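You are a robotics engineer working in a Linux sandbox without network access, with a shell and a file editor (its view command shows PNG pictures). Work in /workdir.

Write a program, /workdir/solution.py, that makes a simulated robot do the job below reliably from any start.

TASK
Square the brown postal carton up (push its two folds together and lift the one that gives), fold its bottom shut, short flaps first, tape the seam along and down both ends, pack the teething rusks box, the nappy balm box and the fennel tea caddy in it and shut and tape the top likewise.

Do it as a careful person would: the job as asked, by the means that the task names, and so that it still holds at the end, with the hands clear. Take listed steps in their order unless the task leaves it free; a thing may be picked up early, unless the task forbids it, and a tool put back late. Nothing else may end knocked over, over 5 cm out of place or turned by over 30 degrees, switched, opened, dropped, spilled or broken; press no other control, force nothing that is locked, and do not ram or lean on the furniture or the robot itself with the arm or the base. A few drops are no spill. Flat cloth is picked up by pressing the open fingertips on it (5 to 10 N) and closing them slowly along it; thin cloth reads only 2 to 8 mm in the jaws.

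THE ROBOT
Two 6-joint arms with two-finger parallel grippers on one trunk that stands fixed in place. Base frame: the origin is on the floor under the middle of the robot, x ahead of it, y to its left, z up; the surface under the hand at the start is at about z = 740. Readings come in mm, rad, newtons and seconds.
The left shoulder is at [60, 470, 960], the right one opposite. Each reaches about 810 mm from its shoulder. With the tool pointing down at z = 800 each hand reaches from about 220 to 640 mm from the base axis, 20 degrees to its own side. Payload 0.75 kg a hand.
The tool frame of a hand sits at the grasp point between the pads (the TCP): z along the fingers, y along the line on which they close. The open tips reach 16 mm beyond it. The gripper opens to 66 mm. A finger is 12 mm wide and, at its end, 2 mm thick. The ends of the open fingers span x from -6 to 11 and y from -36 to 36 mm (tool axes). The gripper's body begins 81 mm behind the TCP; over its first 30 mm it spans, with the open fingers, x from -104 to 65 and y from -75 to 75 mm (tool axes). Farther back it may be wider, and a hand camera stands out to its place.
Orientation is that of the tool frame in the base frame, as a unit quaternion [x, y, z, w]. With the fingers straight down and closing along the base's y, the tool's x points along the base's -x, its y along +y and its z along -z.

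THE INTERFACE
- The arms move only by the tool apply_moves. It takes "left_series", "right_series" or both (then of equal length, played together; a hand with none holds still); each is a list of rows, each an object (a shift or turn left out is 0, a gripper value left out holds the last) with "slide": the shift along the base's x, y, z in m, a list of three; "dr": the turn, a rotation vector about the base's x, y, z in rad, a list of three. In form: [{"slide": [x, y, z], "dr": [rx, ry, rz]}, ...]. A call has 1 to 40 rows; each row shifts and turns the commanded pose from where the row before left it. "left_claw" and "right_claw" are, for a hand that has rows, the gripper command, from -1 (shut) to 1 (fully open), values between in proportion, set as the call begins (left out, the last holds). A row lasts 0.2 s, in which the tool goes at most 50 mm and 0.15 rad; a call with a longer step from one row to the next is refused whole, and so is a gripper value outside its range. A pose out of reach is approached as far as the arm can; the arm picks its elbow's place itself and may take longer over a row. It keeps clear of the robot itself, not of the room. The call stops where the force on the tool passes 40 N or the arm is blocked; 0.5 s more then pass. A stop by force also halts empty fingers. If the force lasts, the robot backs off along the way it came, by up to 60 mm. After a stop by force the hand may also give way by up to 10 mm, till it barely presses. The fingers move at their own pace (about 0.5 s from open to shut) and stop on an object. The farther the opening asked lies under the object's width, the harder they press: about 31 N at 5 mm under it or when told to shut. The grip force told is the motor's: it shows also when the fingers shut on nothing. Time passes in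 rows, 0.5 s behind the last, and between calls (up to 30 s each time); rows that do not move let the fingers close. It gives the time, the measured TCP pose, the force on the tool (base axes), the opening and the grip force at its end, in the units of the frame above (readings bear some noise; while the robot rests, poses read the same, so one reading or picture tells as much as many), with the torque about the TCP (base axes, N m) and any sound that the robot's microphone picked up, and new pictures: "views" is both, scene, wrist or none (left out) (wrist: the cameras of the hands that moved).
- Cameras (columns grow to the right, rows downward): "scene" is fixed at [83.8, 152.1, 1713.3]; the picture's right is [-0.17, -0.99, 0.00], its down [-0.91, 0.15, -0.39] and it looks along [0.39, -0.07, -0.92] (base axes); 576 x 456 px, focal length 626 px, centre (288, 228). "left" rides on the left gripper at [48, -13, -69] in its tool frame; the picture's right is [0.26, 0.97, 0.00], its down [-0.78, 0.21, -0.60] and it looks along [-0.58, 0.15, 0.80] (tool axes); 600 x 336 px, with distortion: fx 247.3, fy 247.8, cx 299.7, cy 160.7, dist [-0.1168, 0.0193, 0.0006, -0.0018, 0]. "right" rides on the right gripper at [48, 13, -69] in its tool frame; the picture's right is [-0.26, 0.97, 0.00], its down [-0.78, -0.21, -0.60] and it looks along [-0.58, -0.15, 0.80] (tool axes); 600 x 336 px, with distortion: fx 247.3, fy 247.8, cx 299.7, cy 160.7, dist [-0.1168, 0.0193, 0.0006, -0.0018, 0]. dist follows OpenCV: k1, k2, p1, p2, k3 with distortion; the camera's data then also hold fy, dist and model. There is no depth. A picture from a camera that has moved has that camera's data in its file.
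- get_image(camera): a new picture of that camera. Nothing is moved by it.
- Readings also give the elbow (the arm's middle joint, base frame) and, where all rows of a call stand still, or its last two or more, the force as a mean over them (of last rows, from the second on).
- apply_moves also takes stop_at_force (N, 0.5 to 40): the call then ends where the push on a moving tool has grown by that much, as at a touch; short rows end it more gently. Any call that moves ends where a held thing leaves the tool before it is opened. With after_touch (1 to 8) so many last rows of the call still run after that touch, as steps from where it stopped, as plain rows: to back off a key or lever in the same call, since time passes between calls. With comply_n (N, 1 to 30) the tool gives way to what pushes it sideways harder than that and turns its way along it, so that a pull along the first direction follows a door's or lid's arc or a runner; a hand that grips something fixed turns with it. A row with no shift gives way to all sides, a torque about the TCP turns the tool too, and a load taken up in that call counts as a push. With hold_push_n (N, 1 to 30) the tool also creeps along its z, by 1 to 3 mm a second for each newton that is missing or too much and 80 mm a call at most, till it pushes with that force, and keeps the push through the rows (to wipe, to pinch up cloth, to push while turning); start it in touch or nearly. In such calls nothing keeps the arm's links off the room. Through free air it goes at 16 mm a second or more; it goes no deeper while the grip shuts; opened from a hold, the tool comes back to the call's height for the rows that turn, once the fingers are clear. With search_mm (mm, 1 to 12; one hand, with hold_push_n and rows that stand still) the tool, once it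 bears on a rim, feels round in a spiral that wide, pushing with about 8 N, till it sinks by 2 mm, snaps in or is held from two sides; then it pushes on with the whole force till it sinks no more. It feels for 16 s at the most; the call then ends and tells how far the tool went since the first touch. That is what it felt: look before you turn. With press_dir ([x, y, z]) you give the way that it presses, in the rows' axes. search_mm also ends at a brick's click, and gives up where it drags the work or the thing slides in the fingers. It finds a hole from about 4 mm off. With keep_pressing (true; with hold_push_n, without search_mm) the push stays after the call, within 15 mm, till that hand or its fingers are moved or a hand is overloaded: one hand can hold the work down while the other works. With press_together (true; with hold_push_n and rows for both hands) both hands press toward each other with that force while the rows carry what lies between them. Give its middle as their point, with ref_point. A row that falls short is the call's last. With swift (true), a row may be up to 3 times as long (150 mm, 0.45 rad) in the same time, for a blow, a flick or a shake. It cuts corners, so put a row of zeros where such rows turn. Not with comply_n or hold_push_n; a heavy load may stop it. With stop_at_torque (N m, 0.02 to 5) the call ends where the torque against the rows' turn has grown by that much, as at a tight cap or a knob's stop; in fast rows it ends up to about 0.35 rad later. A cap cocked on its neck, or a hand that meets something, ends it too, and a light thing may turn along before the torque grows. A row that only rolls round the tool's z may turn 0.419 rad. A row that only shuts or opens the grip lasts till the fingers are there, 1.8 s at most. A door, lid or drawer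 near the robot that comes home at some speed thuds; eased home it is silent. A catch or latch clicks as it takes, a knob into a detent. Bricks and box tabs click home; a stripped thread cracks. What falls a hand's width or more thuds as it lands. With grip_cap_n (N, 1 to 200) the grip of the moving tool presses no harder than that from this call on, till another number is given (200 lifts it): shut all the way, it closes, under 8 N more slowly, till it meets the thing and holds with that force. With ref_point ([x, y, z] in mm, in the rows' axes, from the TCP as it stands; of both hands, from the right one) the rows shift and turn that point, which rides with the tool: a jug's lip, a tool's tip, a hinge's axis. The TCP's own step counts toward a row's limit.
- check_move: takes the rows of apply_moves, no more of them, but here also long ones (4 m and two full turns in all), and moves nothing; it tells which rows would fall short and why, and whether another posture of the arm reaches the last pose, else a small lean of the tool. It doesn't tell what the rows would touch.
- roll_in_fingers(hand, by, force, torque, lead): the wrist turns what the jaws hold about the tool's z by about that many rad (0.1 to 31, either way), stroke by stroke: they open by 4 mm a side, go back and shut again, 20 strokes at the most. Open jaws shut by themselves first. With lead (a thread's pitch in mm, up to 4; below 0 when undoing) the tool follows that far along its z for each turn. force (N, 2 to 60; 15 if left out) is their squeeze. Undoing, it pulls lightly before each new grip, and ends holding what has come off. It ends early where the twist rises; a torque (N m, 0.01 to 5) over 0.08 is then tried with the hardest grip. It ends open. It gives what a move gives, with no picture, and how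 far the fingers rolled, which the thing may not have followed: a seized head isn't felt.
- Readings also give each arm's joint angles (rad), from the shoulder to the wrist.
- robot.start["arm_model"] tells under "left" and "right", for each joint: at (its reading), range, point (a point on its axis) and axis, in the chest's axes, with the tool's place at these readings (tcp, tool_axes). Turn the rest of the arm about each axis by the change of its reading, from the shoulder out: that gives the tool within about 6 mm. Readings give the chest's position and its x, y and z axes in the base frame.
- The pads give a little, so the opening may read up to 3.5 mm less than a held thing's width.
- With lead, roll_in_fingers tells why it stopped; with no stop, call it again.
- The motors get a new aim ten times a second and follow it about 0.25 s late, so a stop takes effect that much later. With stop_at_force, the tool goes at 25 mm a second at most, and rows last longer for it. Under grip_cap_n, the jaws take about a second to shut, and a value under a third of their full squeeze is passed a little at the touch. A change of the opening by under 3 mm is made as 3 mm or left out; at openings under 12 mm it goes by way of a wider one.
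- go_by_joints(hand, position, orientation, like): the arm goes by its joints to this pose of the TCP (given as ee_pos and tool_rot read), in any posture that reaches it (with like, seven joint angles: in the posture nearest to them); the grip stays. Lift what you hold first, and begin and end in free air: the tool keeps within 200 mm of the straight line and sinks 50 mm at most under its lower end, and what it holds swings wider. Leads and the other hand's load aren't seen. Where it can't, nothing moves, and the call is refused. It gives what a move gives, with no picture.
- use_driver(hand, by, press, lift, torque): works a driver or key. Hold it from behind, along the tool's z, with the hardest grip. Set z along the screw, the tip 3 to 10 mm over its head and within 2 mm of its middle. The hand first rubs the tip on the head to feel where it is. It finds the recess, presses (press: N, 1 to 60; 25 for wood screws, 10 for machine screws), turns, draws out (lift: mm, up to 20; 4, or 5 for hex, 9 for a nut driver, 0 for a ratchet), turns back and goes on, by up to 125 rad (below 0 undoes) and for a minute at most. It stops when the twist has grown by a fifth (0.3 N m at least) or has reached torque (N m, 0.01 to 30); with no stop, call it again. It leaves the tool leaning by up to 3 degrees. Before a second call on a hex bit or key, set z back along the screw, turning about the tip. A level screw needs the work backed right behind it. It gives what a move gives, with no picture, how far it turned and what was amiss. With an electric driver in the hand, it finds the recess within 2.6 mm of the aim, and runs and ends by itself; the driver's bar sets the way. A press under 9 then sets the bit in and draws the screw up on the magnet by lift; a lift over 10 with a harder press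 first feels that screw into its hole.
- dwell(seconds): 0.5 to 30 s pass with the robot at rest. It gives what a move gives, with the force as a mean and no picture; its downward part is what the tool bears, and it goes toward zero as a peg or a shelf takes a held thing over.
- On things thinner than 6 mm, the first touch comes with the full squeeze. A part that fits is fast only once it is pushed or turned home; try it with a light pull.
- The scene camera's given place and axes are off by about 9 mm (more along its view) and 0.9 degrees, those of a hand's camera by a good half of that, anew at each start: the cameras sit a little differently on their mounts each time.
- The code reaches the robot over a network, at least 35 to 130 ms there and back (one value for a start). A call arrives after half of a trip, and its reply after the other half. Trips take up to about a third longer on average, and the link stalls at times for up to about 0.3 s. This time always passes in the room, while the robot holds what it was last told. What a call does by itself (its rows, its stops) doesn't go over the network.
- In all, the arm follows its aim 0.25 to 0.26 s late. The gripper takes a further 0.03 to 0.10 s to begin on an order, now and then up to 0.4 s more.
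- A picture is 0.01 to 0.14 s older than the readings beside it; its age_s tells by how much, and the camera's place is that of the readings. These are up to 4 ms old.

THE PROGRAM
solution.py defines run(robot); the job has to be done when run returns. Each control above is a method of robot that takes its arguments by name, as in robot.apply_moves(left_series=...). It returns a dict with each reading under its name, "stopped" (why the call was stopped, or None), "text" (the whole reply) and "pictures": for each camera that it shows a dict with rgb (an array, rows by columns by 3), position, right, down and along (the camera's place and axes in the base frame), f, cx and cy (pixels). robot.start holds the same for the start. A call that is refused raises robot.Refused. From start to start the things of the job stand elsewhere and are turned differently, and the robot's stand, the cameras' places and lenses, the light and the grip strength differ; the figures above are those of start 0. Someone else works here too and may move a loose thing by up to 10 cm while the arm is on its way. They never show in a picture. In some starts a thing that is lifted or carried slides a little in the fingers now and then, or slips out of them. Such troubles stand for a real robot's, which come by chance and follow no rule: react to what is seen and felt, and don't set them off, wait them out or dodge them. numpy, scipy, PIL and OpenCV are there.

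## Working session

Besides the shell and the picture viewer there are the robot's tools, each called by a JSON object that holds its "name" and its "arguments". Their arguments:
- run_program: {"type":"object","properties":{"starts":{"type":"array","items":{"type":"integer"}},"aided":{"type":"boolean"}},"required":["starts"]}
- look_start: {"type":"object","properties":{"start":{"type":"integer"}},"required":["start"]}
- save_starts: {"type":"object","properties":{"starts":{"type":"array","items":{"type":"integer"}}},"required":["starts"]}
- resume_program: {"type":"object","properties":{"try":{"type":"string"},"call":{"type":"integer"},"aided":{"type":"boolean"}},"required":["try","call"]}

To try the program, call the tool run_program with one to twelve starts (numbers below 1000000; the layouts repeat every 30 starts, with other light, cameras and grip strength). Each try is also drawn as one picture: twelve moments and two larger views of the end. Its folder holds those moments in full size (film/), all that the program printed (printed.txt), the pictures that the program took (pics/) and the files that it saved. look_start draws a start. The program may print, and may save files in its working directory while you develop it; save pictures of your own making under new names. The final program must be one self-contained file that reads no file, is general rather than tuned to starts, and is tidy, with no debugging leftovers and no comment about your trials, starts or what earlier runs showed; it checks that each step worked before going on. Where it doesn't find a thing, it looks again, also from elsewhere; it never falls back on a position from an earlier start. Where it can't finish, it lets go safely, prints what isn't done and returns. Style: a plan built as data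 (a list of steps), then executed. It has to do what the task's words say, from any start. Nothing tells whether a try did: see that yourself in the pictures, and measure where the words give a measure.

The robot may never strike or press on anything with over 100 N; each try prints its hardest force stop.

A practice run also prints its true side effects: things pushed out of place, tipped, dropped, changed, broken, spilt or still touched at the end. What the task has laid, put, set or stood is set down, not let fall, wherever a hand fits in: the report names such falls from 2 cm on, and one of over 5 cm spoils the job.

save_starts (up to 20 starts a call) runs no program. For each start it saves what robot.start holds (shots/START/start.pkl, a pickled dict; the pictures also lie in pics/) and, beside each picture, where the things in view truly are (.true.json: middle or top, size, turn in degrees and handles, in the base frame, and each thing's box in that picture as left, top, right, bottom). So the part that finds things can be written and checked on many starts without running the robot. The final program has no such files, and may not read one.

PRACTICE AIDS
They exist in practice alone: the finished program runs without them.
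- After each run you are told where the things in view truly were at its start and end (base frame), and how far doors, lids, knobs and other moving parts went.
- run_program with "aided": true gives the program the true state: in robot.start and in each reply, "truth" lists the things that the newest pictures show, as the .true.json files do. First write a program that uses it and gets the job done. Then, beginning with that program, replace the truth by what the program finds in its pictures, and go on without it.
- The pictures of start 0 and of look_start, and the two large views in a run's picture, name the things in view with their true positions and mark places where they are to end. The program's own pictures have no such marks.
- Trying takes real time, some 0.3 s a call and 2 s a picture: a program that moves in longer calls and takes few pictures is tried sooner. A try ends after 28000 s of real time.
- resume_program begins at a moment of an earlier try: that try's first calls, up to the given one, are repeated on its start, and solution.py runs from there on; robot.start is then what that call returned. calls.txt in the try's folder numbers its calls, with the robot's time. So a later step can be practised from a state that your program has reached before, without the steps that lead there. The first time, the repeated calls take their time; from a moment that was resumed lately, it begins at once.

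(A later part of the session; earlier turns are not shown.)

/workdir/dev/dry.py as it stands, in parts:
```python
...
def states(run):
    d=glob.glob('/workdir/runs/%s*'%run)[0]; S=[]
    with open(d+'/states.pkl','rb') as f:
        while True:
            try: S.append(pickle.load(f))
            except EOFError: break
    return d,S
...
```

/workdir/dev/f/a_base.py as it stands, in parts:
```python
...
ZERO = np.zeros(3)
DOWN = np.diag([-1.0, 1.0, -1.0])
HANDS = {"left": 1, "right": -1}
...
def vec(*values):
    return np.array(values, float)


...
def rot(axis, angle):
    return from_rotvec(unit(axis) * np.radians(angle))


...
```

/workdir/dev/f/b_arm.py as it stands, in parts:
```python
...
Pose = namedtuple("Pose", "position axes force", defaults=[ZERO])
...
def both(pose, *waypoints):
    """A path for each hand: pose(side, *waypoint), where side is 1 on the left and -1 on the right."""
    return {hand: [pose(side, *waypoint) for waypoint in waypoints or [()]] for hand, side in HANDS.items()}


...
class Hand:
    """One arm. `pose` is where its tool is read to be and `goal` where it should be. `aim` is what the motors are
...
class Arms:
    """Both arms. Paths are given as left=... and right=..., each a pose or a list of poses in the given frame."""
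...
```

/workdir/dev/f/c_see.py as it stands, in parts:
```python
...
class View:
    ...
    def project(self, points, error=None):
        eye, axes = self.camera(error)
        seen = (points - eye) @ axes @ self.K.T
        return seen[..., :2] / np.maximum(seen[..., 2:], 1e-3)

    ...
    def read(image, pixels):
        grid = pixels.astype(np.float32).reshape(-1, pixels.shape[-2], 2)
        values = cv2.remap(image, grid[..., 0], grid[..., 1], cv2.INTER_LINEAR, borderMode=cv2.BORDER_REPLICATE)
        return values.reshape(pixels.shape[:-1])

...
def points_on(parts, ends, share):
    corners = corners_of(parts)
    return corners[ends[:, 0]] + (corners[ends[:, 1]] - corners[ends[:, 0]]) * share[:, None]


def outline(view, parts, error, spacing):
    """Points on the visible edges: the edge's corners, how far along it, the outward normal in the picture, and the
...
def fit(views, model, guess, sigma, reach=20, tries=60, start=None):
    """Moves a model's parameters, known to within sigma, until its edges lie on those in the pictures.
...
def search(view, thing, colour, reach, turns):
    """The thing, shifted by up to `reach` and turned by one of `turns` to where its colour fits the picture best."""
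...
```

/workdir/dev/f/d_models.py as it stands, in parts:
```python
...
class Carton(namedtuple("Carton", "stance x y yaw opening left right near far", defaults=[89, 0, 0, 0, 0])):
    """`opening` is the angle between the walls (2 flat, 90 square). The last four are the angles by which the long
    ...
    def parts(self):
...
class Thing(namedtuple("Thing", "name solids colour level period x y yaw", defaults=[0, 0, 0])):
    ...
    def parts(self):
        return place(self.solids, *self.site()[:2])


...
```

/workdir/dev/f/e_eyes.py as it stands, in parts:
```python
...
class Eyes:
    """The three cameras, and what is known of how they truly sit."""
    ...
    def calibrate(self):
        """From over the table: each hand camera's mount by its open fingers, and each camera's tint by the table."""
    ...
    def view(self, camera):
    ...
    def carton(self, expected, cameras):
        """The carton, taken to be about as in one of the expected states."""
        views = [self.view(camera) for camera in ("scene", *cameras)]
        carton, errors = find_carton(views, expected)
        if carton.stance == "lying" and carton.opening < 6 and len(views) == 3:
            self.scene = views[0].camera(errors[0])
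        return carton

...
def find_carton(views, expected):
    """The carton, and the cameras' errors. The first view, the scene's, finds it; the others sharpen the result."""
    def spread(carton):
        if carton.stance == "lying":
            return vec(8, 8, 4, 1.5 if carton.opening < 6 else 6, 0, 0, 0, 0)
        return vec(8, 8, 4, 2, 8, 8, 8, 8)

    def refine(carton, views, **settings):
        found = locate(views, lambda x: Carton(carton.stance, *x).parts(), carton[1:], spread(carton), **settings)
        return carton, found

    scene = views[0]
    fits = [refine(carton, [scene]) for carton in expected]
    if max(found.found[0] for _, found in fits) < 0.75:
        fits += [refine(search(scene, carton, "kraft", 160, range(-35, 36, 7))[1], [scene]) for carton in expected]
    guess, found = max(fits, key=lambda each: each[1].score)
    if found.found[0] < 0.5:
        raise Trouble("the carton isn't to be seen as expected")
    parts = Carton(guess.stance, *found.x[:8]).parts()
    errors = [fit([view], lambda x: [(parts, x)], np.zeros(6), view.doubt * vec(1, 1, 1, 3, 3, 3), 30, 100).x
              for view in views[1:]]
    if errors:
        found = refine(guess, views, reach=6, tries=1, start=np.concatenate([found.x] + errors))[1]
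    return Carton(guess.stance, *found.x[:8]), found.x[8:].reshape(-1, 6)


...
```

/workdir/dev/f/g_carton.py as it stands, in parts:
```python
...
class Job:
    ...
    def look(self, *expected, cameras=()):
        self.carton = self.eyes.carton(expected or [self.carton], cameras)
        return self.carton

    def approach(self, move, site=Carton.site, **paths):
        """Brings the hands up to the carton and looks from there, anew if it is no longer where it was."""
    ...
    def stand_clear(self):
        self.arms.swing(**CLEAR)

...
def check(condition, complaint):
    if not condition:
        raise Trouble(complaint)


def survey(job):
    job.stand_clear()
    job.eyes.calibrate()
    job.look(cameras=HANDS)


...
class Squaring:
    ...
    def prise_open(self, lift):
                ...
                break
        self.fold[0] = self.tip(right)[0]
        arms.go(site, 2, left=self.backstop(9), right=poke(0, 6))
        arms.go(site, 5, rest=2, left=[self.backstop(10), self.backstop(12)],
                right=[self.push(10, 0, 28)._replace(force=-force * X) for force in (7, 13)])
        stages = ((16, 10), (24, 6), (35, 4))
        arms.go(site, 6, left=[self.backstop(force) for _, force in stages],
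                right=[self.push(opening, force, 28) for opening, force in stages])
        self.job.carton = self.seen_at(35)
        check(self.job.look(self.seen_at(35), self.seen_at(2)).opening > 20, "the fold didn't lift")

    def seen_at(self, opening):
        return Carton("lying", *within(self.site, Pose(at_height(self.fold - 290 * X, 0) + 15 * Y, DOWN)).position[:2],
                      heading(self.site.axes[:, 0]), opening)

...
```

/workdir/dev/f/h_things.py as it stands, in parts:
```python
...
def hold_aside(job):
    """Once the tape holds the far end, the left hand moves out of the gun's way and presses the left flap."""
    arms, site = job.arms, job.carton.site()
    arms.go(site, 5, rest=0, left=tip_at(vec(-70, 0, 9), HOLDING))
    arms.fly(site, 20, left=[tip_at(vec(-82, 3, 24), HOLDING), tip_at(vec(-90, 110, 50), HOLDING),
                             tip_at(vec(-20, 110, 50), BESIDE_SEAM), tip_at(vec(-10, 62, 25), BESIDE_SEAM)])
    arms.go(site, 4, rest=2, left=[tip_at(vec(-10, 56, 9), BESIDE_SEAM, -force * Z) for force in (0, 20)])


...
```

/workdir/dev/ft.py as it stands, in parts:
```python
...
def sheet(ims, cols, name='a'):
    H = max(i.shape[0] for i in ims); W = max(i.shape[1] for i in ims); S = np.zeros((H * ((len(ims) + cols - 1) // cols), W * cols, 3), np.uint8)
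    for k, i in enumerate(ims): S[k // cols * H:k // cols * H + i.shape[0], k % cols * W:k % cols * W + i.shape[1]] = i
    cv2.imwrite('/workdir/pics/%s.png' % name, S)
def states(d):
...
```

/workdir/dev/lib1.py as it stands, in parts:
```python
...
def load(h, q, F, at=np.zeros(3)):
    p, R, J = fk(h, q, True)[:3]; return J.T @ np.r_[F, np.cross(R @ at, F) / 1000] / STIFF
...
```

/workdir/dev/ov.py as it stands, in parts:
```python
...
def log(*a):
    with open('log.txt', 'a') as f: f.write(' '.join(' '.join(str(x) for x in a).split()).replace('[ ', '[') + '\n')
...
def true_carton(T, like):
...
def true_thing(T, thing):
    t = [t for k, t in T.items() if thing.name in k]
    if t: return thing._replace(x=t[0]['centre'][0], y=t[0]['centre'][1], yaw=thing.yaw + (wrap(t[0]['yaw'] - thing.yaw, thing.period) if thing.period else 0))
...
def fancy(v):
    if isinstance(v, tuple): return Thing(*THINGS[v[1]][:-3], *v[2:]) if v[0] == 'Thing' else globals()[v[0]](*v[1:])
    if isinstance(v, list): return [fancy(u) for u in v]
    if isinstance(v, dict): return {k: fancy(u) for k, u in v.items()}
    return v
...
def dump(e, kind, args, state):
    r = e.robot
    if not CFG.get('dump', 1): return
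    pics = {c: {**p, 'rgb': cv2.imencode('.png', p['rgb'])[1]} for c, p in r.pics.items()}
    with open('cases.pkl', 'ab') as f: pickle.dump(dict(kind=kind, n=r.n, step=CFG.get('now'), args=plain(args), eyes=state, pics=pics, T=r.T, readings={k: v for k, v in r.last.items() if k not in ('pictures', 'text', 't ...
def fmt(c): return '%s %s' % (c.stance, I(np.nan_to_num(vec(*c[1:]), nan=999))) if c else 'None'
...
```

```bash
cd /workdir; cat > dev/o.py <<'E'
# offline replay of recorded looks
import glob, sys, os
CFG = dict(truth='', dump=0)
for f in sorted(glob.glob('/workdir/dev/f/*.py')) + ['/workdir/dev/ov.py']: exec(compile(open(f).read(), f, 'exec'))
Eyes.carton, Eyes.thing, Hand.aims = _carton, _thing, _aims
if _held: Eyes.held_gun = _held
def cases(run):
    L = []
    with open(glob.glob('/workdir/runs/%s*' % run)[0] + '/cases.pkl', 'rb') as f:
        while True:
            try: L.append(pickle.load(f))
            except EOFError: return L
def eyes_of(c, **over):
    class R: start = c['readings']
    e = Eyes.__new__(Eyes); e.arms = Arms(R); e.__dict__.update(fancy(c['eyes'])); e.__dict__.update(over)
    e.picture = lambda cam: {**c['pics'][cam], 'rgb': cv2.imdecode(c['pics'][cam]['rgb'], 1)}
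    return e
def draw(view, parts, err=None, sc=1., crop=None, text='', more=None):
    im = cv2.resize(view.rgb[..., ::-1], None, fx=sc, fy=sc, interpolation=cv2.INTER_CUBIC if sc > 1 else cv2.INTER_AREA); px = np.zeros((0, 2))
    for P, colr in ((more, (0, 0, 255)), (parts, None)):
        if not P: continue
        ends, share, n, col = outline(view, P, err, 3)
        px = (view.project(points_on(P, ends, share), err) + .5) * sc - .5
        for p, e in zip(px, col): cv2.circle(im, tuple(np.round(p * 16).astype(int).tolist()), 8, colr or ((0, 255, 0) if e else (255, 255, 0)), -1, cv2.LINE_AA, 4)
    if crop:
        c = np.clip((px.max(0) + px.min(0)) / 2 if len(px) else 0 * view.size, vec(*crop) / 2, vec(*im.shape[1::-1]) - vec(*crop) / 2).astype(int); im = im[c[1] - crop[1] // 2:c[1] + crop[1] // 2, c[0] - crop[0] // 2:c[0] + crop[0] // 2].copy()
    cv2.putText(im, str(text), (3, 12), 0, .45, (0, 255, 255), 1); return im
def sheet(ims, cols, name='a'):
    H = max(i.shape[0] for i in ims); W = max(i.shape[1] for i in ims); S = np.zeros((H * ((len(ims) + cols - 1) // cols), W * cols, 3), np.uint8)
    for k, i in enumerate(ims): S[k // cols * H:k // cols * H + i.shape[0], k % cols * W:k % cols * W + i.shape[1]] = i
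    cv2.imwrite('/workdir/pics/%s.png' % name, S)
E
cat > /tmp/t1.py <<'E'
exec(open('/workdir/dev/o.py').read())
C = cases('078'); ims = []
for c in C[:2] + [C[3]]:
    e = eyes_of(c, scene=None); V = [e.view(k) for k in ('scene', 'left', 'right')]; t = true_carton(c['T'], Carton('lying', 0, 0, -90, 2)); print(e.mounts)
    for v in V:
        f = fit([v], lambda x: [(t.parts(), x)], np.zeros(6), v.doubt, 40, 200); print(f.x, f.spread, f.found); ims.append(draw(v, t.parts(), f.x, .75))
sheet(ims, 3)
E
python3 /tmp/t1.py
```

```text
{'left': array([ 0.1,  0. , -0. , -2. , -0.7, -2.4]), 'right': array([-0.1, -0. ,  0.2,  2.2, -1.2,  2.3])}
[ 0.6  0.6  0.6 -1.4  5.7 -8. ] [0.3 0.3 0.3 5.9 6.1 4.8] [1.]
[ 3.1  0.4  0.  -0.   0.3 -0.1] [0.5 1.8 1.5 1.5 1.5 1.5] [1.]
[-1.3 -0.2  0.2  0.  -0.2 -0. ] [0.5 2.  1.2 1.5 1.5 1.5] [1.]
{'left': array([ 0.1,  0. , -0. , -2. , -0.7, -2.4]), 'right': array([-0.1, -0. ,  0.2,  2.2, -1.2,  2.3])}
[ 0.7  0.6  0.4 -1.6  5.6 -7.8] [0.3 0.3 0.3 5.9 6.2 6.3] [1.]
[ 3.1 -0.4 -0.1  0.1  1.6  0.8] [0.7 0.9 0.7 1.4 1.3 1.2] [0.9]
[-0.2 -0.6 -0.6  0.5 -0.8  0.4] [0.5 0.8 0.4 1.2 1.3 1.1] [1.]
{'left': array([ 0.1,  0. , -0. , -2. , -0.7, -2.4]), 'right': array([-0.1, -0. ,  0.2,  2.2, -1.2,  2.3])}
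[ 0.6  0.6  0.9 -3.3  5.1 -5.2] [0.3 0.3 0.3 6.  6.1 4.7] [1.]
[ 2.1  1.3 -1.8 -0.2  0.3 -0.2] [0.7 1.  0.8 1.5 1.2 1.5] [1.]
[-0.6  0.1 -0.5  0.1  0.5  0. ] [0.5 0.7 0.6 1.5 1.  1.5] [1.]
```

View /workdir/pics/a.png

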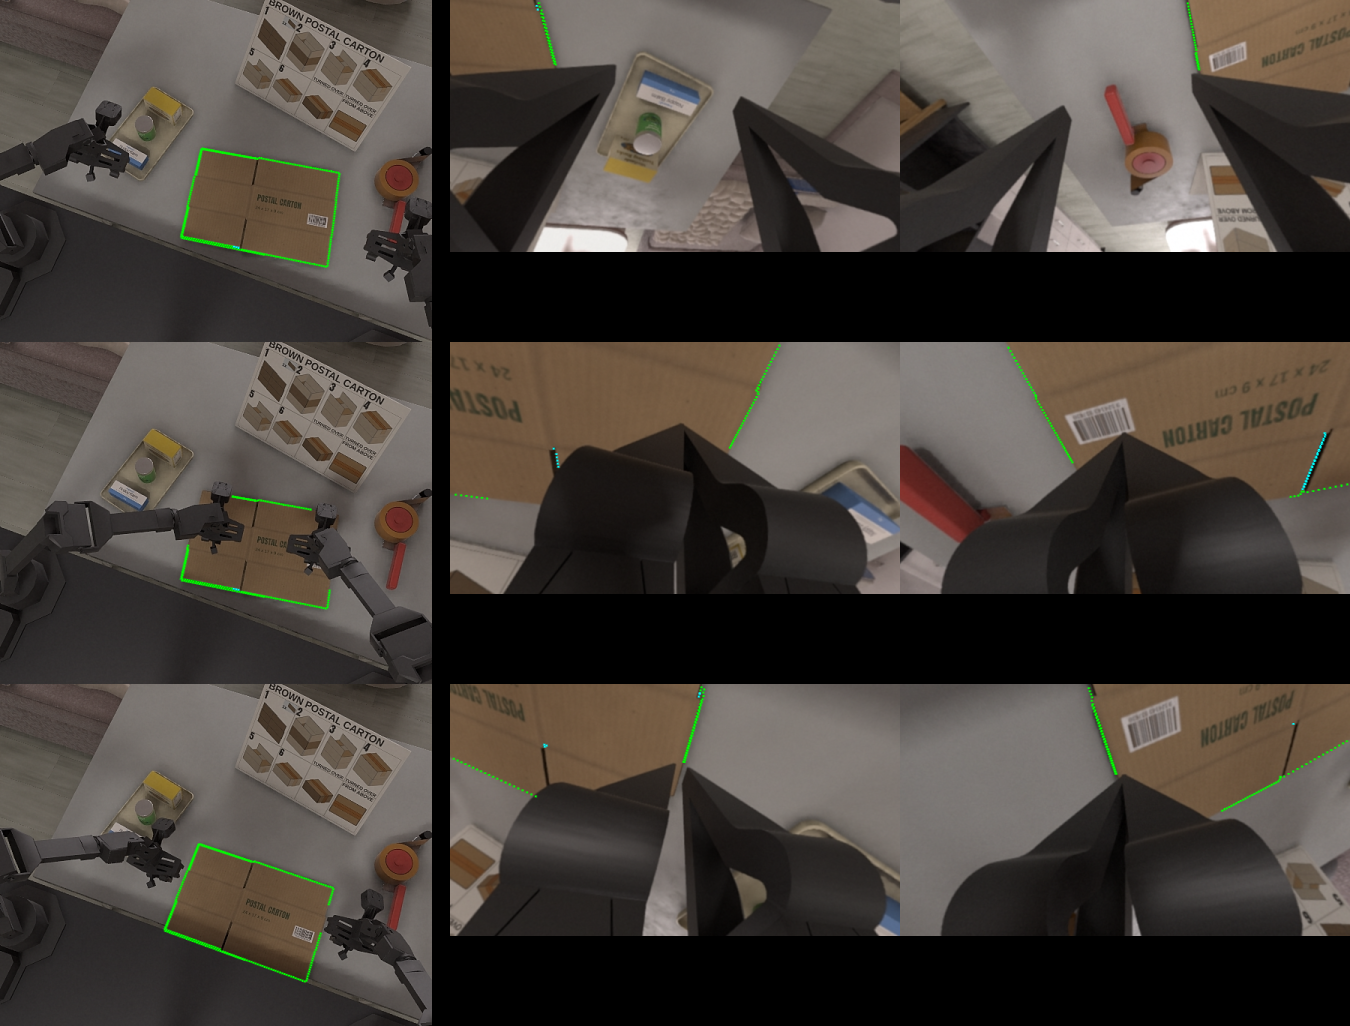

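```bash
cd /workdir; grep -E "^19[2-5] " runs/078_start34/moves.txt; grep -E "^47[5-8] " runs/078_start34/moves.txt; cat > /tmp/t2.py <<'E'
exec(open('/workdir/dev/o.py').read())
ims = []
for c in cases('078'):
    if c['kind'] != 'thing' or c['n'] not in (140, 142, 299, 301, 320, 322, 341, 343): continue
    e = eyes_of(c); cam, th, reach = fancy(c['args']); v = e.view(cam); t = true_thing(c['T'], th)
    f = fit([v], lambda x: [(t.parts(), x)], np.zeros(6), v.doubt, 30, 200); print(c['n'], f.x, f.spread, f.found, search(v, th, th.colour, 25, [0])[0]); ims.append(draw(v, t.parts(), f.x, 1.2, (360, 400)))
sheet(ims, 4)
E
python3 /tmp/t2.py
```

```text
192 l [313 -84 935] e[2.7 -0.9 2.6] 0.6 F[4 -18 0] w66.1
193 l [362 -9 949] e[3.3 2.2 0.1] 0.2 F[-6 9 0] w66.1
195 l [360 -12 935] e[0.2 5.4 2.3] 0.8 F[5 -5 31] w65.8
475 l [320 -82 853] e[1.2 0.2 4.8] 1.1 F[0 -2 -2] w66.1
476 l [366 -5 864] e[2. 3.1 -0.5] 0.3 F[-6 8 2] w66.1
477 l [366 -14 849] e[1. 0.1 1.2] 0.8 F[8 -7 31] w65.8
478 r [393 -53 1045] e[-0.9 1. 1.5] 1.9 F[9 3 6] w22.3
140 [-1.  -0.3 -0.8  0.4 -0.1  0.1] [0.6 0.5 0.3 1.2 1.3 1.3] [0.9] 0.45934063
142 [-0.5 -0.3 -0.8  0.1 -0.1  0. ] [0.7 0.5 0.3 1.1 0.7 1. ] [0.6] 0.22750796
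299 [ 2.9  1.  -0.2 -0.3  1.1  0.8] [0.6 0.6 0.6 1.4 1.2 1.3] [1.] 0.62987113
301 [ 3.   0.6 -0.4 -1.2  1.1  0.8] [0.6 0.9 0.4 1.  0.5 0.9] [1.] 0.6576679
320 [ 2.5  1.6 -0.9 -0.3  0.9  0.3] [0.5 0.7 0.7 1.4 1.3 1.4] [0.6] 0.5874069
322 [ 2.   1.6 -1.3 -0.9  1.1  0.6] [0.6 1.  0.4 1.1 0.7 1. ] [0.6] 0.68179643
341 [3.6 0.  0.4 0.3 0.3 0.4] [0.6 0.8 1.8 1.4 1.4 1.4] [0.8] 0.50398815
343 [3.8 0.1 0.8 1.1 1.3 1.4] [0.7 0.8 1.8 1.  0.9 1.1] [0.8] 0.46193594
```

View /workdir/pics/a.png

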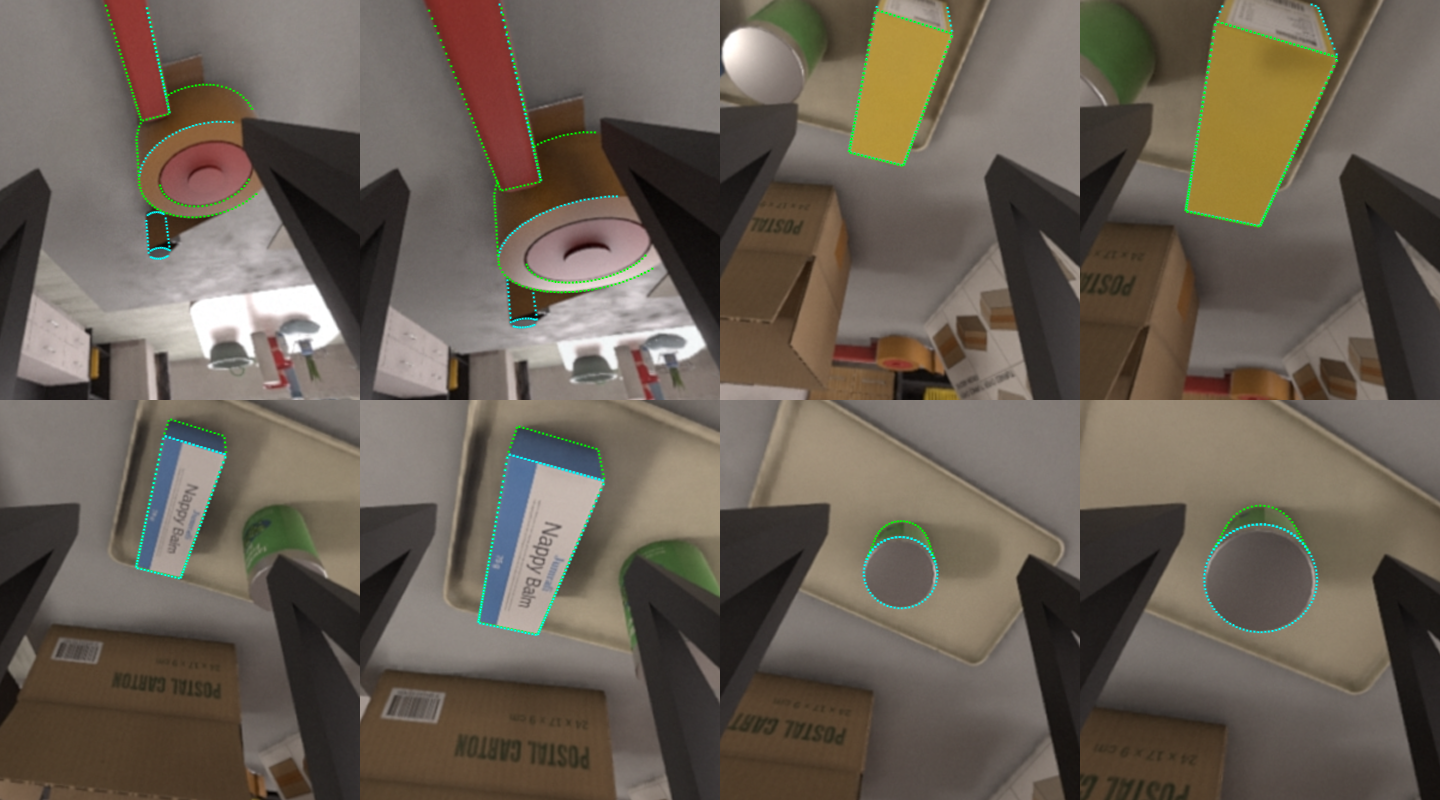

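```bash
cd /workdir; python3 - <<'E'
p='dev/f/g_carton.py'; s=open(p).read()
s=s.replace('''    job.stand_clear()
    job.eyes.calibrate()
    job.look(cameras=HANDS)
''','''    """Finds the flat carton. The hands' cameras then view it from close by, which shows how the scene's truly sits."""
    job.stand_clear()
    job.eyes.calibrate()
    job.look()
    job.approach(job.arms.fly, **both(lambda side: Pose(vec(85 - 155 * side, -130, 220), rot(Z, 90) @ DOWN)))
    check(job.eyes.scene, "the hands' cameras don't see the carton")
''')
s=s.replace('''        self.job.carton = self.seen_at(35)
''','')
open(p,'w').write(s)
p='dev/f/e_eyes.py'; s=open(p).read()
s=s.replace('''        if carton.stance == "lying" and carton.opening < 6 and len(views) == 3:''','''        if self.scene is None and len(views) == 3:''')
s=s.replace('''return vec(8, 8, 4, 1.5 if''','''return vec(15, 15, 4, 1.5 if''').replace('return vec(8, 8, 4, 2,','return vec(15, 15, 4, 2,')
s=s.replace('''view.doubt * vec(1, 1, 1, 3, 3, 3), 30, 100).x''','''view.doubt + np.r_[ZERO, 2 * scene.doubt[3:]], 45, 150).x''')
open(p,'w').write(s)
p='dev/f/h_things.py'; s=open(p).read()
s=s.replace('for force in (0, 20)]','for force in (0, 15)]')
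open(p,'w').write(s)
E
dev/B truth=ctg
```

```text
(no output)
```

{"name": "run_program", "arguments": {"starts": [30,31,37,42,43,49], "aided": true}}

```text
start 30: the program ran to its end; ended at 938 s after 550 calls; force stops 0; side effects: none; picture: runs/079_start30/film.png
truly, at the start (base frame, mm): brown postal carton middle [447.0, 34.0, 742.0], turned -96.0 degrees; teething rusks box middle [491.0, 326.0, 779.0], turned -80.0 degrees; brown postal carton inside top [403.0, 39.0, 828.0], turned -96.0 degrees; nappy balm box middle [319.0, 297.0, 761.0], turned -76.0 degrees; fennel tea caddy middle [405.0, 312.0, 780.0], turned -80.0 degrees; brown postal carton back bottom flap middle [337.0, -125.0, 752.0], turned to 0.0 degrees (shut 90.0, open 0.0); brown postal carton front bottom flap middle [354.0, 44.0, 742.0], turned to 0.0 degrees (shut 90.0, open 0.0); brown postal carton left bottom flap middle [361.0, 78.0, 749.0], turned to 0.0 degrees (shut 90.0, open 0.0); brown postal carton back wall middle [430.0, -135.0, 752.0], turned to 178.0 degrees (shut 90.0, open 0.0); brown postal carton left wall middle [451.0, 69.0, 749.0], turned to 2.0 degrees (shut 90.0, open 0.0); brown postal carton back top flap middle [524.0, -144.0, 752.0], turned to 0.0 degrees (shut 90.0, open 0.0); brown postal carton front top flap middle [541.0, 25.0, 742.0], turned to 0.0 degrees (shut 90.0, open 0.0); brown postal carton left top flap middle [540.0, 61.0, 749.0], turned to 0.0 degrees (shut 90.0, open 0.0); cream goods tray middle [407.0, 312.0, 747.0], turned -80.0 degrees; red tape gun middle [412.0, -336.0, 769.0], turned 5.0 degrees; postal carton leaflet middle [751.0, 47.0, 873.0], turned -89.0 degrees
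truly, at the end (base frame, mm): brown postal carton middle [366.0, 17.0, 792.0], turned 13.0 degrees; red tape gun middle [418.0, -334.0, 769.0], turned 4.0 degrees; cream goods tray middle [407.0, 312.0, 747.0], turned -80.0 degrees; brown postal carton back wall middle [403.0, -153.0, 792.0], turned to 89.6 degrees (shut 90.0, open 0.0); brown postal carton back top flap middle [394.0, -111.0, 843.0], turned to 90.0 degrees (shut 90.0, open 0.0); brown postal carton left top flap middle [308.0, -86.0, 839.0], turned to 90.0 degrees (shut 90.0, open 0.0); brown postal carton left wall middle [266.0, -95.0, 792.0], turned to 90.4 degrees (shut 90.0, open 0.0); brown postal carton front top flap middle [375.0, -25.0, 843.0], turned to 90.3 degrees (shut 90.0, open 0.0); brown postal carton right top flap middle [461.0, -50.0, 834.0], turned to 97.0 degrees (shut 90.0, open 0.0); brown postal carton right wall middle [503.0, -41.0, 792.0], turned to 90.4 degrees (shut 90.0, open 0.0)
truly, parts that move: brown postal carton back bottom flap turns from 90 (shut) to 0 (open) degrees: 0 at the start, -32.2 to 90.7 on the way, 90.1 at the end; brown postal carton front bottom flap turns from 90 (shut) to 0 (open) degrees: 0 at the start, -32.8 to 90.8 on the way, 90 at the end; brown postal carton left bottom flap turns from 90 (shut) to 0 (open) degrees: 0 at the start, -0.6 to 156.8 on the way, 89.8 at the end; brown postal carton back wall turns from 90 (shut) to 0 (open) degrees: 178 at the start, 45.4 to 178 on the way, 89.6 at the end; brown postal carton left wall turns from 90 (shut) to 0 (open) degrees: 2 at the start, 2 to 134.6 on the way, 90.4 at the end; brown postal carton back top flap turns from 90 (shut) to 0 (open) degrees: 0 at the start, -51.6 to 90.4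 on the way, 90 at the end; brown postal carton front top flap turns from 90 (shut) to 0 (open) degrees: 0 at the start, -51.8 to 90.3 on the way, 90.3 at the end; brown postal carton left top flap turns from 90 (shut) to 0 (open) degrees: 0 at the start, 0 to 93.4 on the way, 90 at the end

start 31: the program ran to its end; ended at 968 s after 553 calls; force stops 0; side effects: none; picture: runs/079_start31/film.png
truly, at the start (base frame, mm): teething rusks box middle [516.0, 367.0, 779.0], turned -68.0 degrees; brown postal carton inside top [337.0, 2.0, 828.0], turned -86.0 degrees; nappy balm box middle [354.0, 302.0, 761.0], turned -64.0 degrees; fennel tea caddy middle [436.0, 334.0, 780.0], turned -68.0 degrees; brown postal carton left bottom flap middle [289.0, 34.0, 749.0], turned to 0.0 degrees (shut 90.0, open 0.0); brown postal carton front bottom flap middle [288.0, -1.0, 742.0], turned to 0.0 degrees (shut 90.0, open 0.0); brown postal carton left wall middle [379.0, 40.0, 749.0], turned to 2.0 degrees (shut 90.0, open 0.0); brown postal carton back bottom flap middle [300.0, -171.0, 752.0], turned to 0.0 degrees (shut 90.0, open 0.0); brown postal carton back wall middle [393.0, -164.0, 752.0], turned to 178.0 degrees (shut 90.0, open 0.0); brown postal carton left top flap middle [468.0, 47.0, 749.0], turned to 0.0 degrees (shut 90.0, open 0.0); cream goods tray middle [437.0, 335.0, 747.0], turned -68.0 degrees; brown postal carton front top flap middle [475.0, 12.0, 742.0], turned to 0.0 degrees (shut 90.0, open 0.0); brown postal carton back top flap middle [487.0, -157.0, 752.0], turned to 0.0 degrees (shut 90.0, open 0.0)
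truly, at the end (base frame, mm): brown postal carton middle [361.0, 14.0, 792.0], turned 13.0 degrees; red tape gun middle [471.0, -393.0, 769.0], turned 27.0 degrees; cream goods tray middle [437.0, 335.0, 747.0], turned -68.0 degrees; brown postal carton back wall middle [404.0, -154.0, 792.0], turned to 91.2 degrees (shut 90.0, open 0.0); brown postal carton back top flap middle [394.0, -112.0, 843.0], turned to 90.0 degrees (shut 90.0, open 0.0); brown postal carton left top flap middle [306.0, -87.0, 839.0], turned to 90.0 degrees (shut 90.0, open 0.0); brown postal carton left wall middle [264.0, -98.0, 792.0], turned to 88.8 degrees (shut 90.0, open 0.0); brown postal carton front top flap middle [371.0, -28.0, 843.0], turned to 90.3 degrees (shut 90.0, open 0.0); brown postal carton right top flap middle [460.0, -53.0, 833.0], turned to 97.7 degrees (shut 90.0, open 0.0); brown postal carton right wall middle [501.0, -42.0, 792.0], turned to 88.8 degrees (shut 90.0, open 0.0)
truly, parts that move: brown postal carton left bottom flap turns from 90 (shut) to 0 (open) degrees: 0 at the start, -1.1 to 156.4 on the way, 89.8 at the end; brown postal carton front bottom flap turns from 90 (shut) to 0 (open) degrees: 0 at the start, -31.4 to 90.8 on the way, 90.1 at the end; brown postal carton left wall turns from 90 (shut) to 0 (open) degrees: 2 at the start, 2 to 135 on the way, 88.8 at the end; brown postal carton back bottom flap turns from 90 (shut) to 0 (open) degrees: 0 at the start, -33.1 to 90.6 on the way, 90.1 at the end; brown postal carton back wall turns from 90 (shut) to 0 (open) degrees: 178 at the start, 45 to 178 on the way, 91.2 at the end; brown postal carton left top flap turns from 90 (shut) to 0 (open) degrees: 0 at the start, 0 to 92.4 on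 the way, 90 at the end; brown postal carton front top flap turns from 90 (shut) to 0 (open) degrees: 0 at the start, -51.8 to 90.3 on the way, 90.3 at the end; brown postal carton back top flap turns from 90 (shut) to 0 (open) degrees: 0 at the start, -51 to 90.4 on the way, 90 at the end

start 37: the program ran to its end; ended at 981 s after 557 calls; force stops 0; side effects: none; picture: runs/079_start37/film.png
truly, at the start (base frame, mm): brown postal carton middle [397.0, 63.0, 742.0], turned -88.0 degrees; teething rusks box middle [491.0, 322.0, 779.0], turned -88.0 degrees; brown postal carton inside top [353.0, 61.0, 828.0], turned -88.0 degrees; nappy balm box middle [316.0, 317.0, 761.0], turned -84.0 degrees; fennel tea caddy middle [404.0, 319.0, 780.0], turned -88.0 degrees; brown postal carton front bottom flap middle [303.0, 59.0, 742.0], turned to 0.0 degrees (shut 90.0, open 0.0); brown postal carton back wall middle [403.0, -107.0, 752.0], turned to 178.0 degrees (shut 90.0, open 0.0); brown postal carton back bottom flap middle [310.0, -110.0, 752.0], turned to 0.0 degrees (shut 90.0, open 0.0); brown postal carton left bottom flap middle [306.0, 95.0, 749.0], turned to 0.0 degrees (shut 90.0, open 0.0); brown postal carton left wall middle [396.0, 98.0, 749.0], turned to 2.0 degrees (shut 90.0, open 0.0); brown postal carton front top flap middle [491.0, 66.0, 742.0], turned to 0.0 degrees (shut 90.0, open 0.0); brown postal carton back top flap middle [497.0, -104.0, 752.0], turned to 0.0 degrees (shut 90.0, open 0.0); brown postal carton left top flap middle [486.0, 101.0, 749.0], turned to 0.0 degrees (shut 90.0, open 0.0); cream goods tray middle [406.0, 319.0, 747.0], turned -88.0 degrees
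truly, at the end (base frame, mm): brown postal carton middle [361.0, 18.0, 792.0], turned 14.0 degrees; cream goods tray middle [406.0, 319.0, 747.0], turned -88.0 degrees; red tape gun middle [474.0, -425.0, 769.0], turned -9.0 degrees; brown postal carton back wall middle [408.0, -149.0, 792.0], turned to 92.3 degrees (shut 90.0, open 0.0); brown postal carton back top flap middle [398.0, -107.0, 843.0], turned to 90.0 degrees (shut 90.0, open 0.0); brown postal carton left top flap middle [308.0, -82.0, 839.0], turned to 90.0 degrees (shut 90.0, open 0.0); brown postal carton left wall middle [266.0, -94.0, 792.0], turned to 87.7 degrees (shut 90.0, open 0.0); brown postal carton front top flap middle [371.0, -24.0, 843.0], turned to 90.3 degrees (shut 90.0, open 0.0); brown postal carton right top flap middle [462.0, -48.0, 834.0], turned to 96.8 degrees (shut 90.0, open 0.0)
truly, parts that move: brown postal carton front bottom flap turns from 90 (shut) to 0 (open) degrees: 0 at the start, -33.5 to 90.4 on the way, 90.1 at the end; brown postal carton back wall turns from 90 (shut) to 0 (open) degrees: 178 at the start, 45.9 to 178 on the way, 92.3 at the end; brown postal carton back bottom flap turns from 90 (shut) to 0 (open) degrees: 0 at the start, -32.8 to 90.5 on the way, 90 at the end; brown postal carton left bottom flap turns from 90 (shut) to 0 (open) degrees: 0 at the start, 0 to 158.7 on the way, 89.8 at the end; brown postal carton left wall turns from 90 (shut) to 0 (open) degrees: 2 at the start, 2 to 134.1 on the way, 87.7 at the end; brown postal carton front top flap turns from 90 (shut) to 0 (open) degrees: 0 at the start, -52.8 to 90.3 on the way, 90.3 at the end; brown postal carton back top flap turns from 90 (shut) to 0 (open) degrees: 0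 at the start, -51.2 to 90.4 on the way, 90 at the end; brown postal carton left top flap turns from 90 (shut) to 0 (open) degrees: 0 at the start, 0 to 91.9 on the way, 90 at the end

start 42: the program ran to its end; ended at 984 s after 547 calls; force stops 0; side effects: none; picture: runs/079_start42/film.png
truly, at the start (base frame, mm): brown postal carton middle [459.0, 12.0, 742.0], turned -97.0 degrees; teething rusks box middle [496.0, 339.0, 779.0], turned -68.0 degrees; brown postal carton inside top [415.0, 18.0, 828.0], turned -97.0 degrees; nappy balm box middle [334.0, 275.0, 761.0], turned -64.0 degrees; fennel tea caddy middle [416.0, 307.0, 780.0], turned -68.0 degrees; brown postal carton front bottom flap middle [366.0, 23.0, 742.0], turned to 0.0 degrees (shut 90.0, open 0.0); brown postal carton left bottom flap middle [374.0, 58.0, 749.0], turned to 0.0 degrees (shut 90.0, open 0.0); brown postal carton back bottom flap middle [346.0, -145.0, 752.0], turned to 0.0 degrees (shut 90.0, open 0.0); brown postal carton left wall middle [463.0, 47.0, 749.0], turned to 2.0 degrees (shut 90.0, open 0.0); brown postal carton back wall middle [439.0, -156.0, 752.0], turned to 178.0 degrees (shut 90.0, open 0.0); cream goods tray middle [417.0, 308.0, 747.0], turned -68.0 degrees; brown postal carton left top flap middle [553.0, 36.0, 749.0], turned to 0.0 degrees (shut 90.0, open 0.0); brown postal carton front top flap middle [552.0, 1.0, 742.0], turned to 0.0 degrees (shut 90.0, open 0.0); brown postal carton back top flap middle [532.0, -168.0, 752.0], turned to 0.0 degrees (shut 90.0, open 0.0)
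truly, at the end (base frame, mm): brown postal carton middle [361.0, 20.0, 792.0], turned 15.0 degrees; red tape gun middle [402.0, -384.0, 769.0], turned 13.0 degrees; cream goods tray middle [417.0, 308.0, 747.0], turned -68.0 degrees; brown postal carton back wall middle [412.0, -146.0, 792.0], turned to 92.2 degrees (shut 90.0, open 0.0); brown postal carton back top flap middle [401.0, -105.0, 843.0], turned to 90.0 degrees (shut 90.0, open 0.0); brown postal carton left top flap middle [310.0, -82.0, 839.0], turned to 90.0 degrees (shut 90.0, open 0.0); brown postal carton left wall middle [269.0, -95.0, 792.0], turned to 87.8 degrees (shut 90.0, open 0.0); brown postal carton front top flap middle [373.0, -22.0, 843.0], turned to 90.3 degrees (shut 90.0, open 0.0); brown postal carton right top flap middle [463.0, -44.0, 837.0], turned to 92.7 degrees (shut 90.0, open 0.0)
truly, parts that move: brown postal carton front bottom flap turns from 90 (shut) to 0 (open) degrees: 0 at the start, -32.3 to 90.4 on the way, 90.1 at the end; brown postal carton left bottom flap turns from 90 (shut) to 0 (open) degrees: 0 at the start, -1.6 to 154.6 on the way, 89.8 at the end; brown postal carton back bottom flap turns from 90 (shut) to 0 (open) degrees: 0 at the start, -32.2 to 90.3 on the way, 90.1 at the end; brown postal carton left wall turns from 90 (shut) to 0 (open) degrees: 2 at the start, 2 to 133 on the way, 87.8 at the end; brown postal carton back wall turns from 90 (shut) to 0 (open) degrees: 178 at the start, 47 to 178 on the way, 92.2 at the end; brown postal carton left top flap turns from 90 (shut) to 0 (open) degrees: 0 at the start, 0 to 94.2 on the way, 90 at the end; brown postal carton front top flap turns from 90 (shut) to 0 (open) degrees: 0 at the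 start, -52.7 to 90.3 on the way, 90.3 at the end; brown postal carton back top flap turns from 90 (shut) to 0 (open) degrees: 0 at the start, -53 to 90.4 on the way, 90 at the end

start 43: the program ran to its end; ended at 968 s after 552 calls; force stops 0; side effects: none; picture: runs/079_start43/film.png
truly, at the start (base frame, mm): teething rusks box middle [510.0, 250.0, 779.0], turned -99.0 degrees; brown postal carton inside top [309.0, -3.0, 828.0], turned -85.0 degrees; nappy balm box middle [337.0, 277.0, 761.0], turned -95.0 degrees; fennel tea caddy middle [424.0, 264.0, 780.0], turned -99.0 degrees; brown postal carton left wall middle [350.0, 36.0, 749.0], turned to 2.0 degrees (shut 90.0, open 0.0); cream goods tray middle [426.0, 263.0, 747.0], turned -99.0 degrees; brown postal carton left bottom flap middle [261.0, 28.0, 749.0], turned to 0.0 degrees (shut 90.0, open 0.0); brown postal carton front bottom flap middle [260.0, -8.0, 742.0], turned to 0.0 degrees (shut 90.0, open 0.0); brown postal carton left top flap middle [440.0, 44.0, 749.0], turned to 0.0 degrees (shut 90.0, open 0.0); brown postal carton front top flap middle [447.0, 9.0, 742.0], turned to 0.0 degrees (shut 90.0, open 0.0); brown postal carton back wall middle [368.0, -169.0, 752.0], turned to 178.0 degrees (shut 90.0, open 0.0); brown postal carton back bottom flap middle [275.0, -177.0, 752.0], turned to 0.0 degrees (shut 90.0, open 0.0); brown postal carton back top flap middle [462.0, -160.0, 752.0], turned to 0.0 degrees (shut 90.0, open 0.0); red tape gun middle [358.0, -369.0, 769.0], turned 15.0 degrees
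truly, at the end (base frame, mm): brown postal carton middle [368.0, 17.0, 792.0], turned 11.0 degrees; red tape gun middle [367.0, -369.0, 769.0], turned 13.0 degrees; cream goods tray middle [426.0, 263.0, 747.0], turned -99.0 degrees; brown postal carton back wall middle [399.0, -154.0, 792.0], turned to 89.0 degrees (shut 90.0, open 0.0); brown postal carton back top flap middle [391.0, -112.0, 843.0], turned to 90.0 degrees (shut 90.0, open 0.0); brown postal carton left top flap middle [307.0, -85.0, 839.0], turned to 90.0 degrees (shut 90.0, open 0.0); brown postal carton left wall middle [264.0, -93.0, 792.0], turned to 91.0 degrees (shut 90.0, open 0.0); brown postal carton front top flap middle [377.0, -25.0, 843.0], turned to 90.3 degrees (shut 90.0, open 0.0); brown postal carton right top flap middle [461.0, -52.0, 834.0], turned to 97.0 degrees (shut 90.0, open 0.0); brown postal carton right wall middle [503.0, -45.0, 792.0], turned to 91.0 degrees (shut 90.0, open 0.0)
truly, parts that move: brown postal carton left wall turns from 90 (shut) to 0 (open) degrees: 2 at the start, 2 to 134.8 on the way, 91 at the end; brown postal carton left bottom flap turns from 90 (shut) to 0 (open) degrees: 0 at the start, -2.7 to 156.9 on the way, 89.8 at the end; brown postal carton front bottom flap turns from 90 (shut) to 0 (open) degrees: 0 at the start, -31.5 to 90.6 on the way, 90 at the end; brown postal carton left top flap turns from 90 (shut) to 0 (open) degrees: 0 at the start, -0.5 to 90 on the way, 90 at the end; brown postal carton front top flap turns from 90 (shut) to 0 (open) degrees: 0 at the start, -51.3 to 90.3 on the way, 90.3 at the end; brown postal carton back wall turns from 90 (shut) to 0 (open) degrees: 178 at the start, 45.2 to 178 on the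 way, 89 at the end; brown postal carton back bottom flap turns from 90 (shut) to 0 (open) degrees: 0 at the start, -31.8 to 90.6 on the way, 90 at the end; brown postal carton back top flap turns from 90 (shut) to 0 (open) degrees: 0 at the start, -47 to 90.3 on the way, 90 at the end

start 49: the program ran to its end; ended at 393 s after 203 calls; force stops 0; side effects: parcel back bottom is still touched; parcel front bottom is still touched; parcel gun is still touched; picture: runs/079_start49/film.png
truly, at the start (base frame, mm): brown postal carton middle [368.0, 42.0, 742.0], turned -70.0 degrees; teething rusks box middle [489.0, 304.0, 779.0], turned -82.0 degrees; brown postal carton inside top [326.0, 27.0, 828.0], turned -70.0 degrees; nappy balm box middle [316.0, 279.0, 761.0], turned -78.0 degrees; fennel tea caddy middle [403.0, 291.0, 780.0], turned -82.0 degrees; cream goods tray middle [405.0, 292.0, 747.0], turned -82.0 degrees; brown postal carton left bottom flap middle [272.0, 45.0, 749.0], turned to 0.0 degrees (shut 90.0, open 0.0); brown postal carton front bottom flap middle [280.0, 10.0, 742.0], turned to 0.0 degrees (shut 90.0, open 0.0); brown postal carton left wall middle [357.0, 75.0, 749.0], turned to 2.0 degrees (shut 90.0, open 0.0); brown postal carton back bottom flap middle [337.0, -150.0, 752.0], turned to 0.0 degrees (shut 90.0, open 0.0); brown postal carton back wall middle [425.0, -118.0, 752.0], turned to 178.0 degrees (shut 90.0, open 0.0); brown postal carton left top flap middle [441.0, 105.0, 749.0], turned to 0.0 degrees (shut 90.0, open 0.0); brown postal carton front top flap middle [457.0, 73.0, 742.0], turned to 0.0 degrees (shut 90.0, open 0.0); brown postal carton back top flap middle [514.0,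 -87.0, 752.0], turned to 0.0 degrees (shut 90.0, open 0.0)
truly, at the end (base frame, mm): brown postal carton middle [369.0, 18.0, 876.0], turned -168.0 degrees; teething rusks box middle [489.0, 304.0, 779.0], turned -82.0 degrees; brown postal carton inside top [388.0, -67.0, 921.0], turned -168.0 degrees; nappy balm box middle [316.0, 279.0, 761.0], turned -78.0 degrees; fennel tea caddy middle [403.0, 291.0, 780.0], turned -82.0 degrees; brown postal carton right bottom flap middle [308.0, -86.0, 920.0], turned to 93.9 degrees (shut 90.0, open 0.0); red tape gun middle [523.0, -35.0, 1034.0], turned 8.0 degrees; brown postal carton right wall middle [265.0, -94.0, 876.0], turned to 87.7 degrees (shut 90.0, open 0.0); brown postal carton back bottom flap middle [391.0, -111.0, 928.0], turned to 88.5 degrees (shut 90.0, open 0.0); brown postal carton front bottom flap middle [378.0, -24.0, 927.0], turned to 90.3 degrees (shut 90.0, open 0.0); brown postal carton back wall middle [400.0, -153.0, 876.0], turned to 92.3 degrees (shut 90.0, open 0.0); brown postal carton left bottom flap middle [461.0, -49.0, 922.0], turned to 92.2 degrees (shut 90.0, open 0.0); brown postal carton left wall middle [503.0, -42.0, 876.0], turned to 87.7 degrees (shut 90.0, open 0.0); brown postal carton back top flap middle [400.0, -153.0, 783.0], turned to 0.4 degrees (shut 90.0, open 0.0); postal carton leaflet middle [774.0, 36.0, 873.0], turned -74.0 degrees; cream goods tray middle [405.0, 292.0, 747.0], turned -82.0 degrees
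truly, parts that move: brown postal carton left bottom flap turns from 90 (shut) to 0 (open) degrees: 0 at the start, -0.7 to 151.4 on the way, 92.2 at the end; brown postal carton front bottom flap turns from 90 (shut) to 0 (open) degrees: 0 at the start, -31.7 to 90.3 on the way, 90.3 at the end; brown postal carton left wall turns from 90 (shut) to 0 (open) degrees: 2 at the start, 2 to 134.2 on the way, 87.7 at the end; brown postal carton back bottom flap turns from 90 (shut) to 0 (open) degrees: 0 at the start, -29.8 to 90.4 on the way, 88.5 at the end; brown postal carton back wall turns from 90 (shut) to 0 (open) degrees: 178 at the start, 45.8 to 178 on the way, 92.3 at the end; brown postal carton left top flap turns from 90 (shut) to 0 (open) degrees: 0 at the start, 0 to 0 on the way, -0 at the end; brown postal carton front top flap turns from 90 (shut) to 0 (open) degrees: 0 at the start, 0 to 2.4 on the way, 1.3 at the end; brown postal carton back top flap turns from 90 (shut) to 0 (open) degrees: 0 at the start, -0.6 to 1.1 on the way, 0.4 at the end
```

```bash
cd /workdir; cat > dev/LS <<'E'
#!/bin/bash
# events of the runs with this number
for d in /workdir/runs/$1*; do echo "## $(basename $d)"; awk '/=====/{s=$2" "$3; if($2=="END")print "END"; next} /STOP|TROUBLE|FAIL|HEARD [^s]|UNSEEN|!!/{print s": "$0}' $d/log.txt | grep -v "stand_up: !! joints" | cut -c1-170; done
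E
dev/LS 079
```

```text
## 079_start30
13 pack: 322 nappy ba [319 297 -76] UNSEEN
END
## 079_start31
END
## 079_start37
13 pack: 321 nappy ba [316 317 -84] UNSEEN
END
## 079_start42
9 tape_seam: 144 tape gun [396 -389 12] UNSEEN
20 tape_seam: 426 tape gun [401 -384 13] UNSEEN
END
## 079_start43
2 square_up: 61 STOP stopped in row 11 (right hand): the held thing left the tool; the commanded pose is now th
END
## 079_start49
9 tape_seam: TROUBLE the tape doesn't take on the far end
9 tape_seam: FAILED Trouble("the tape doesn't take on the far end") [('action', 1749), ('tape_seam', 1568), ('far_end', 1512), ('check', 894)]
```

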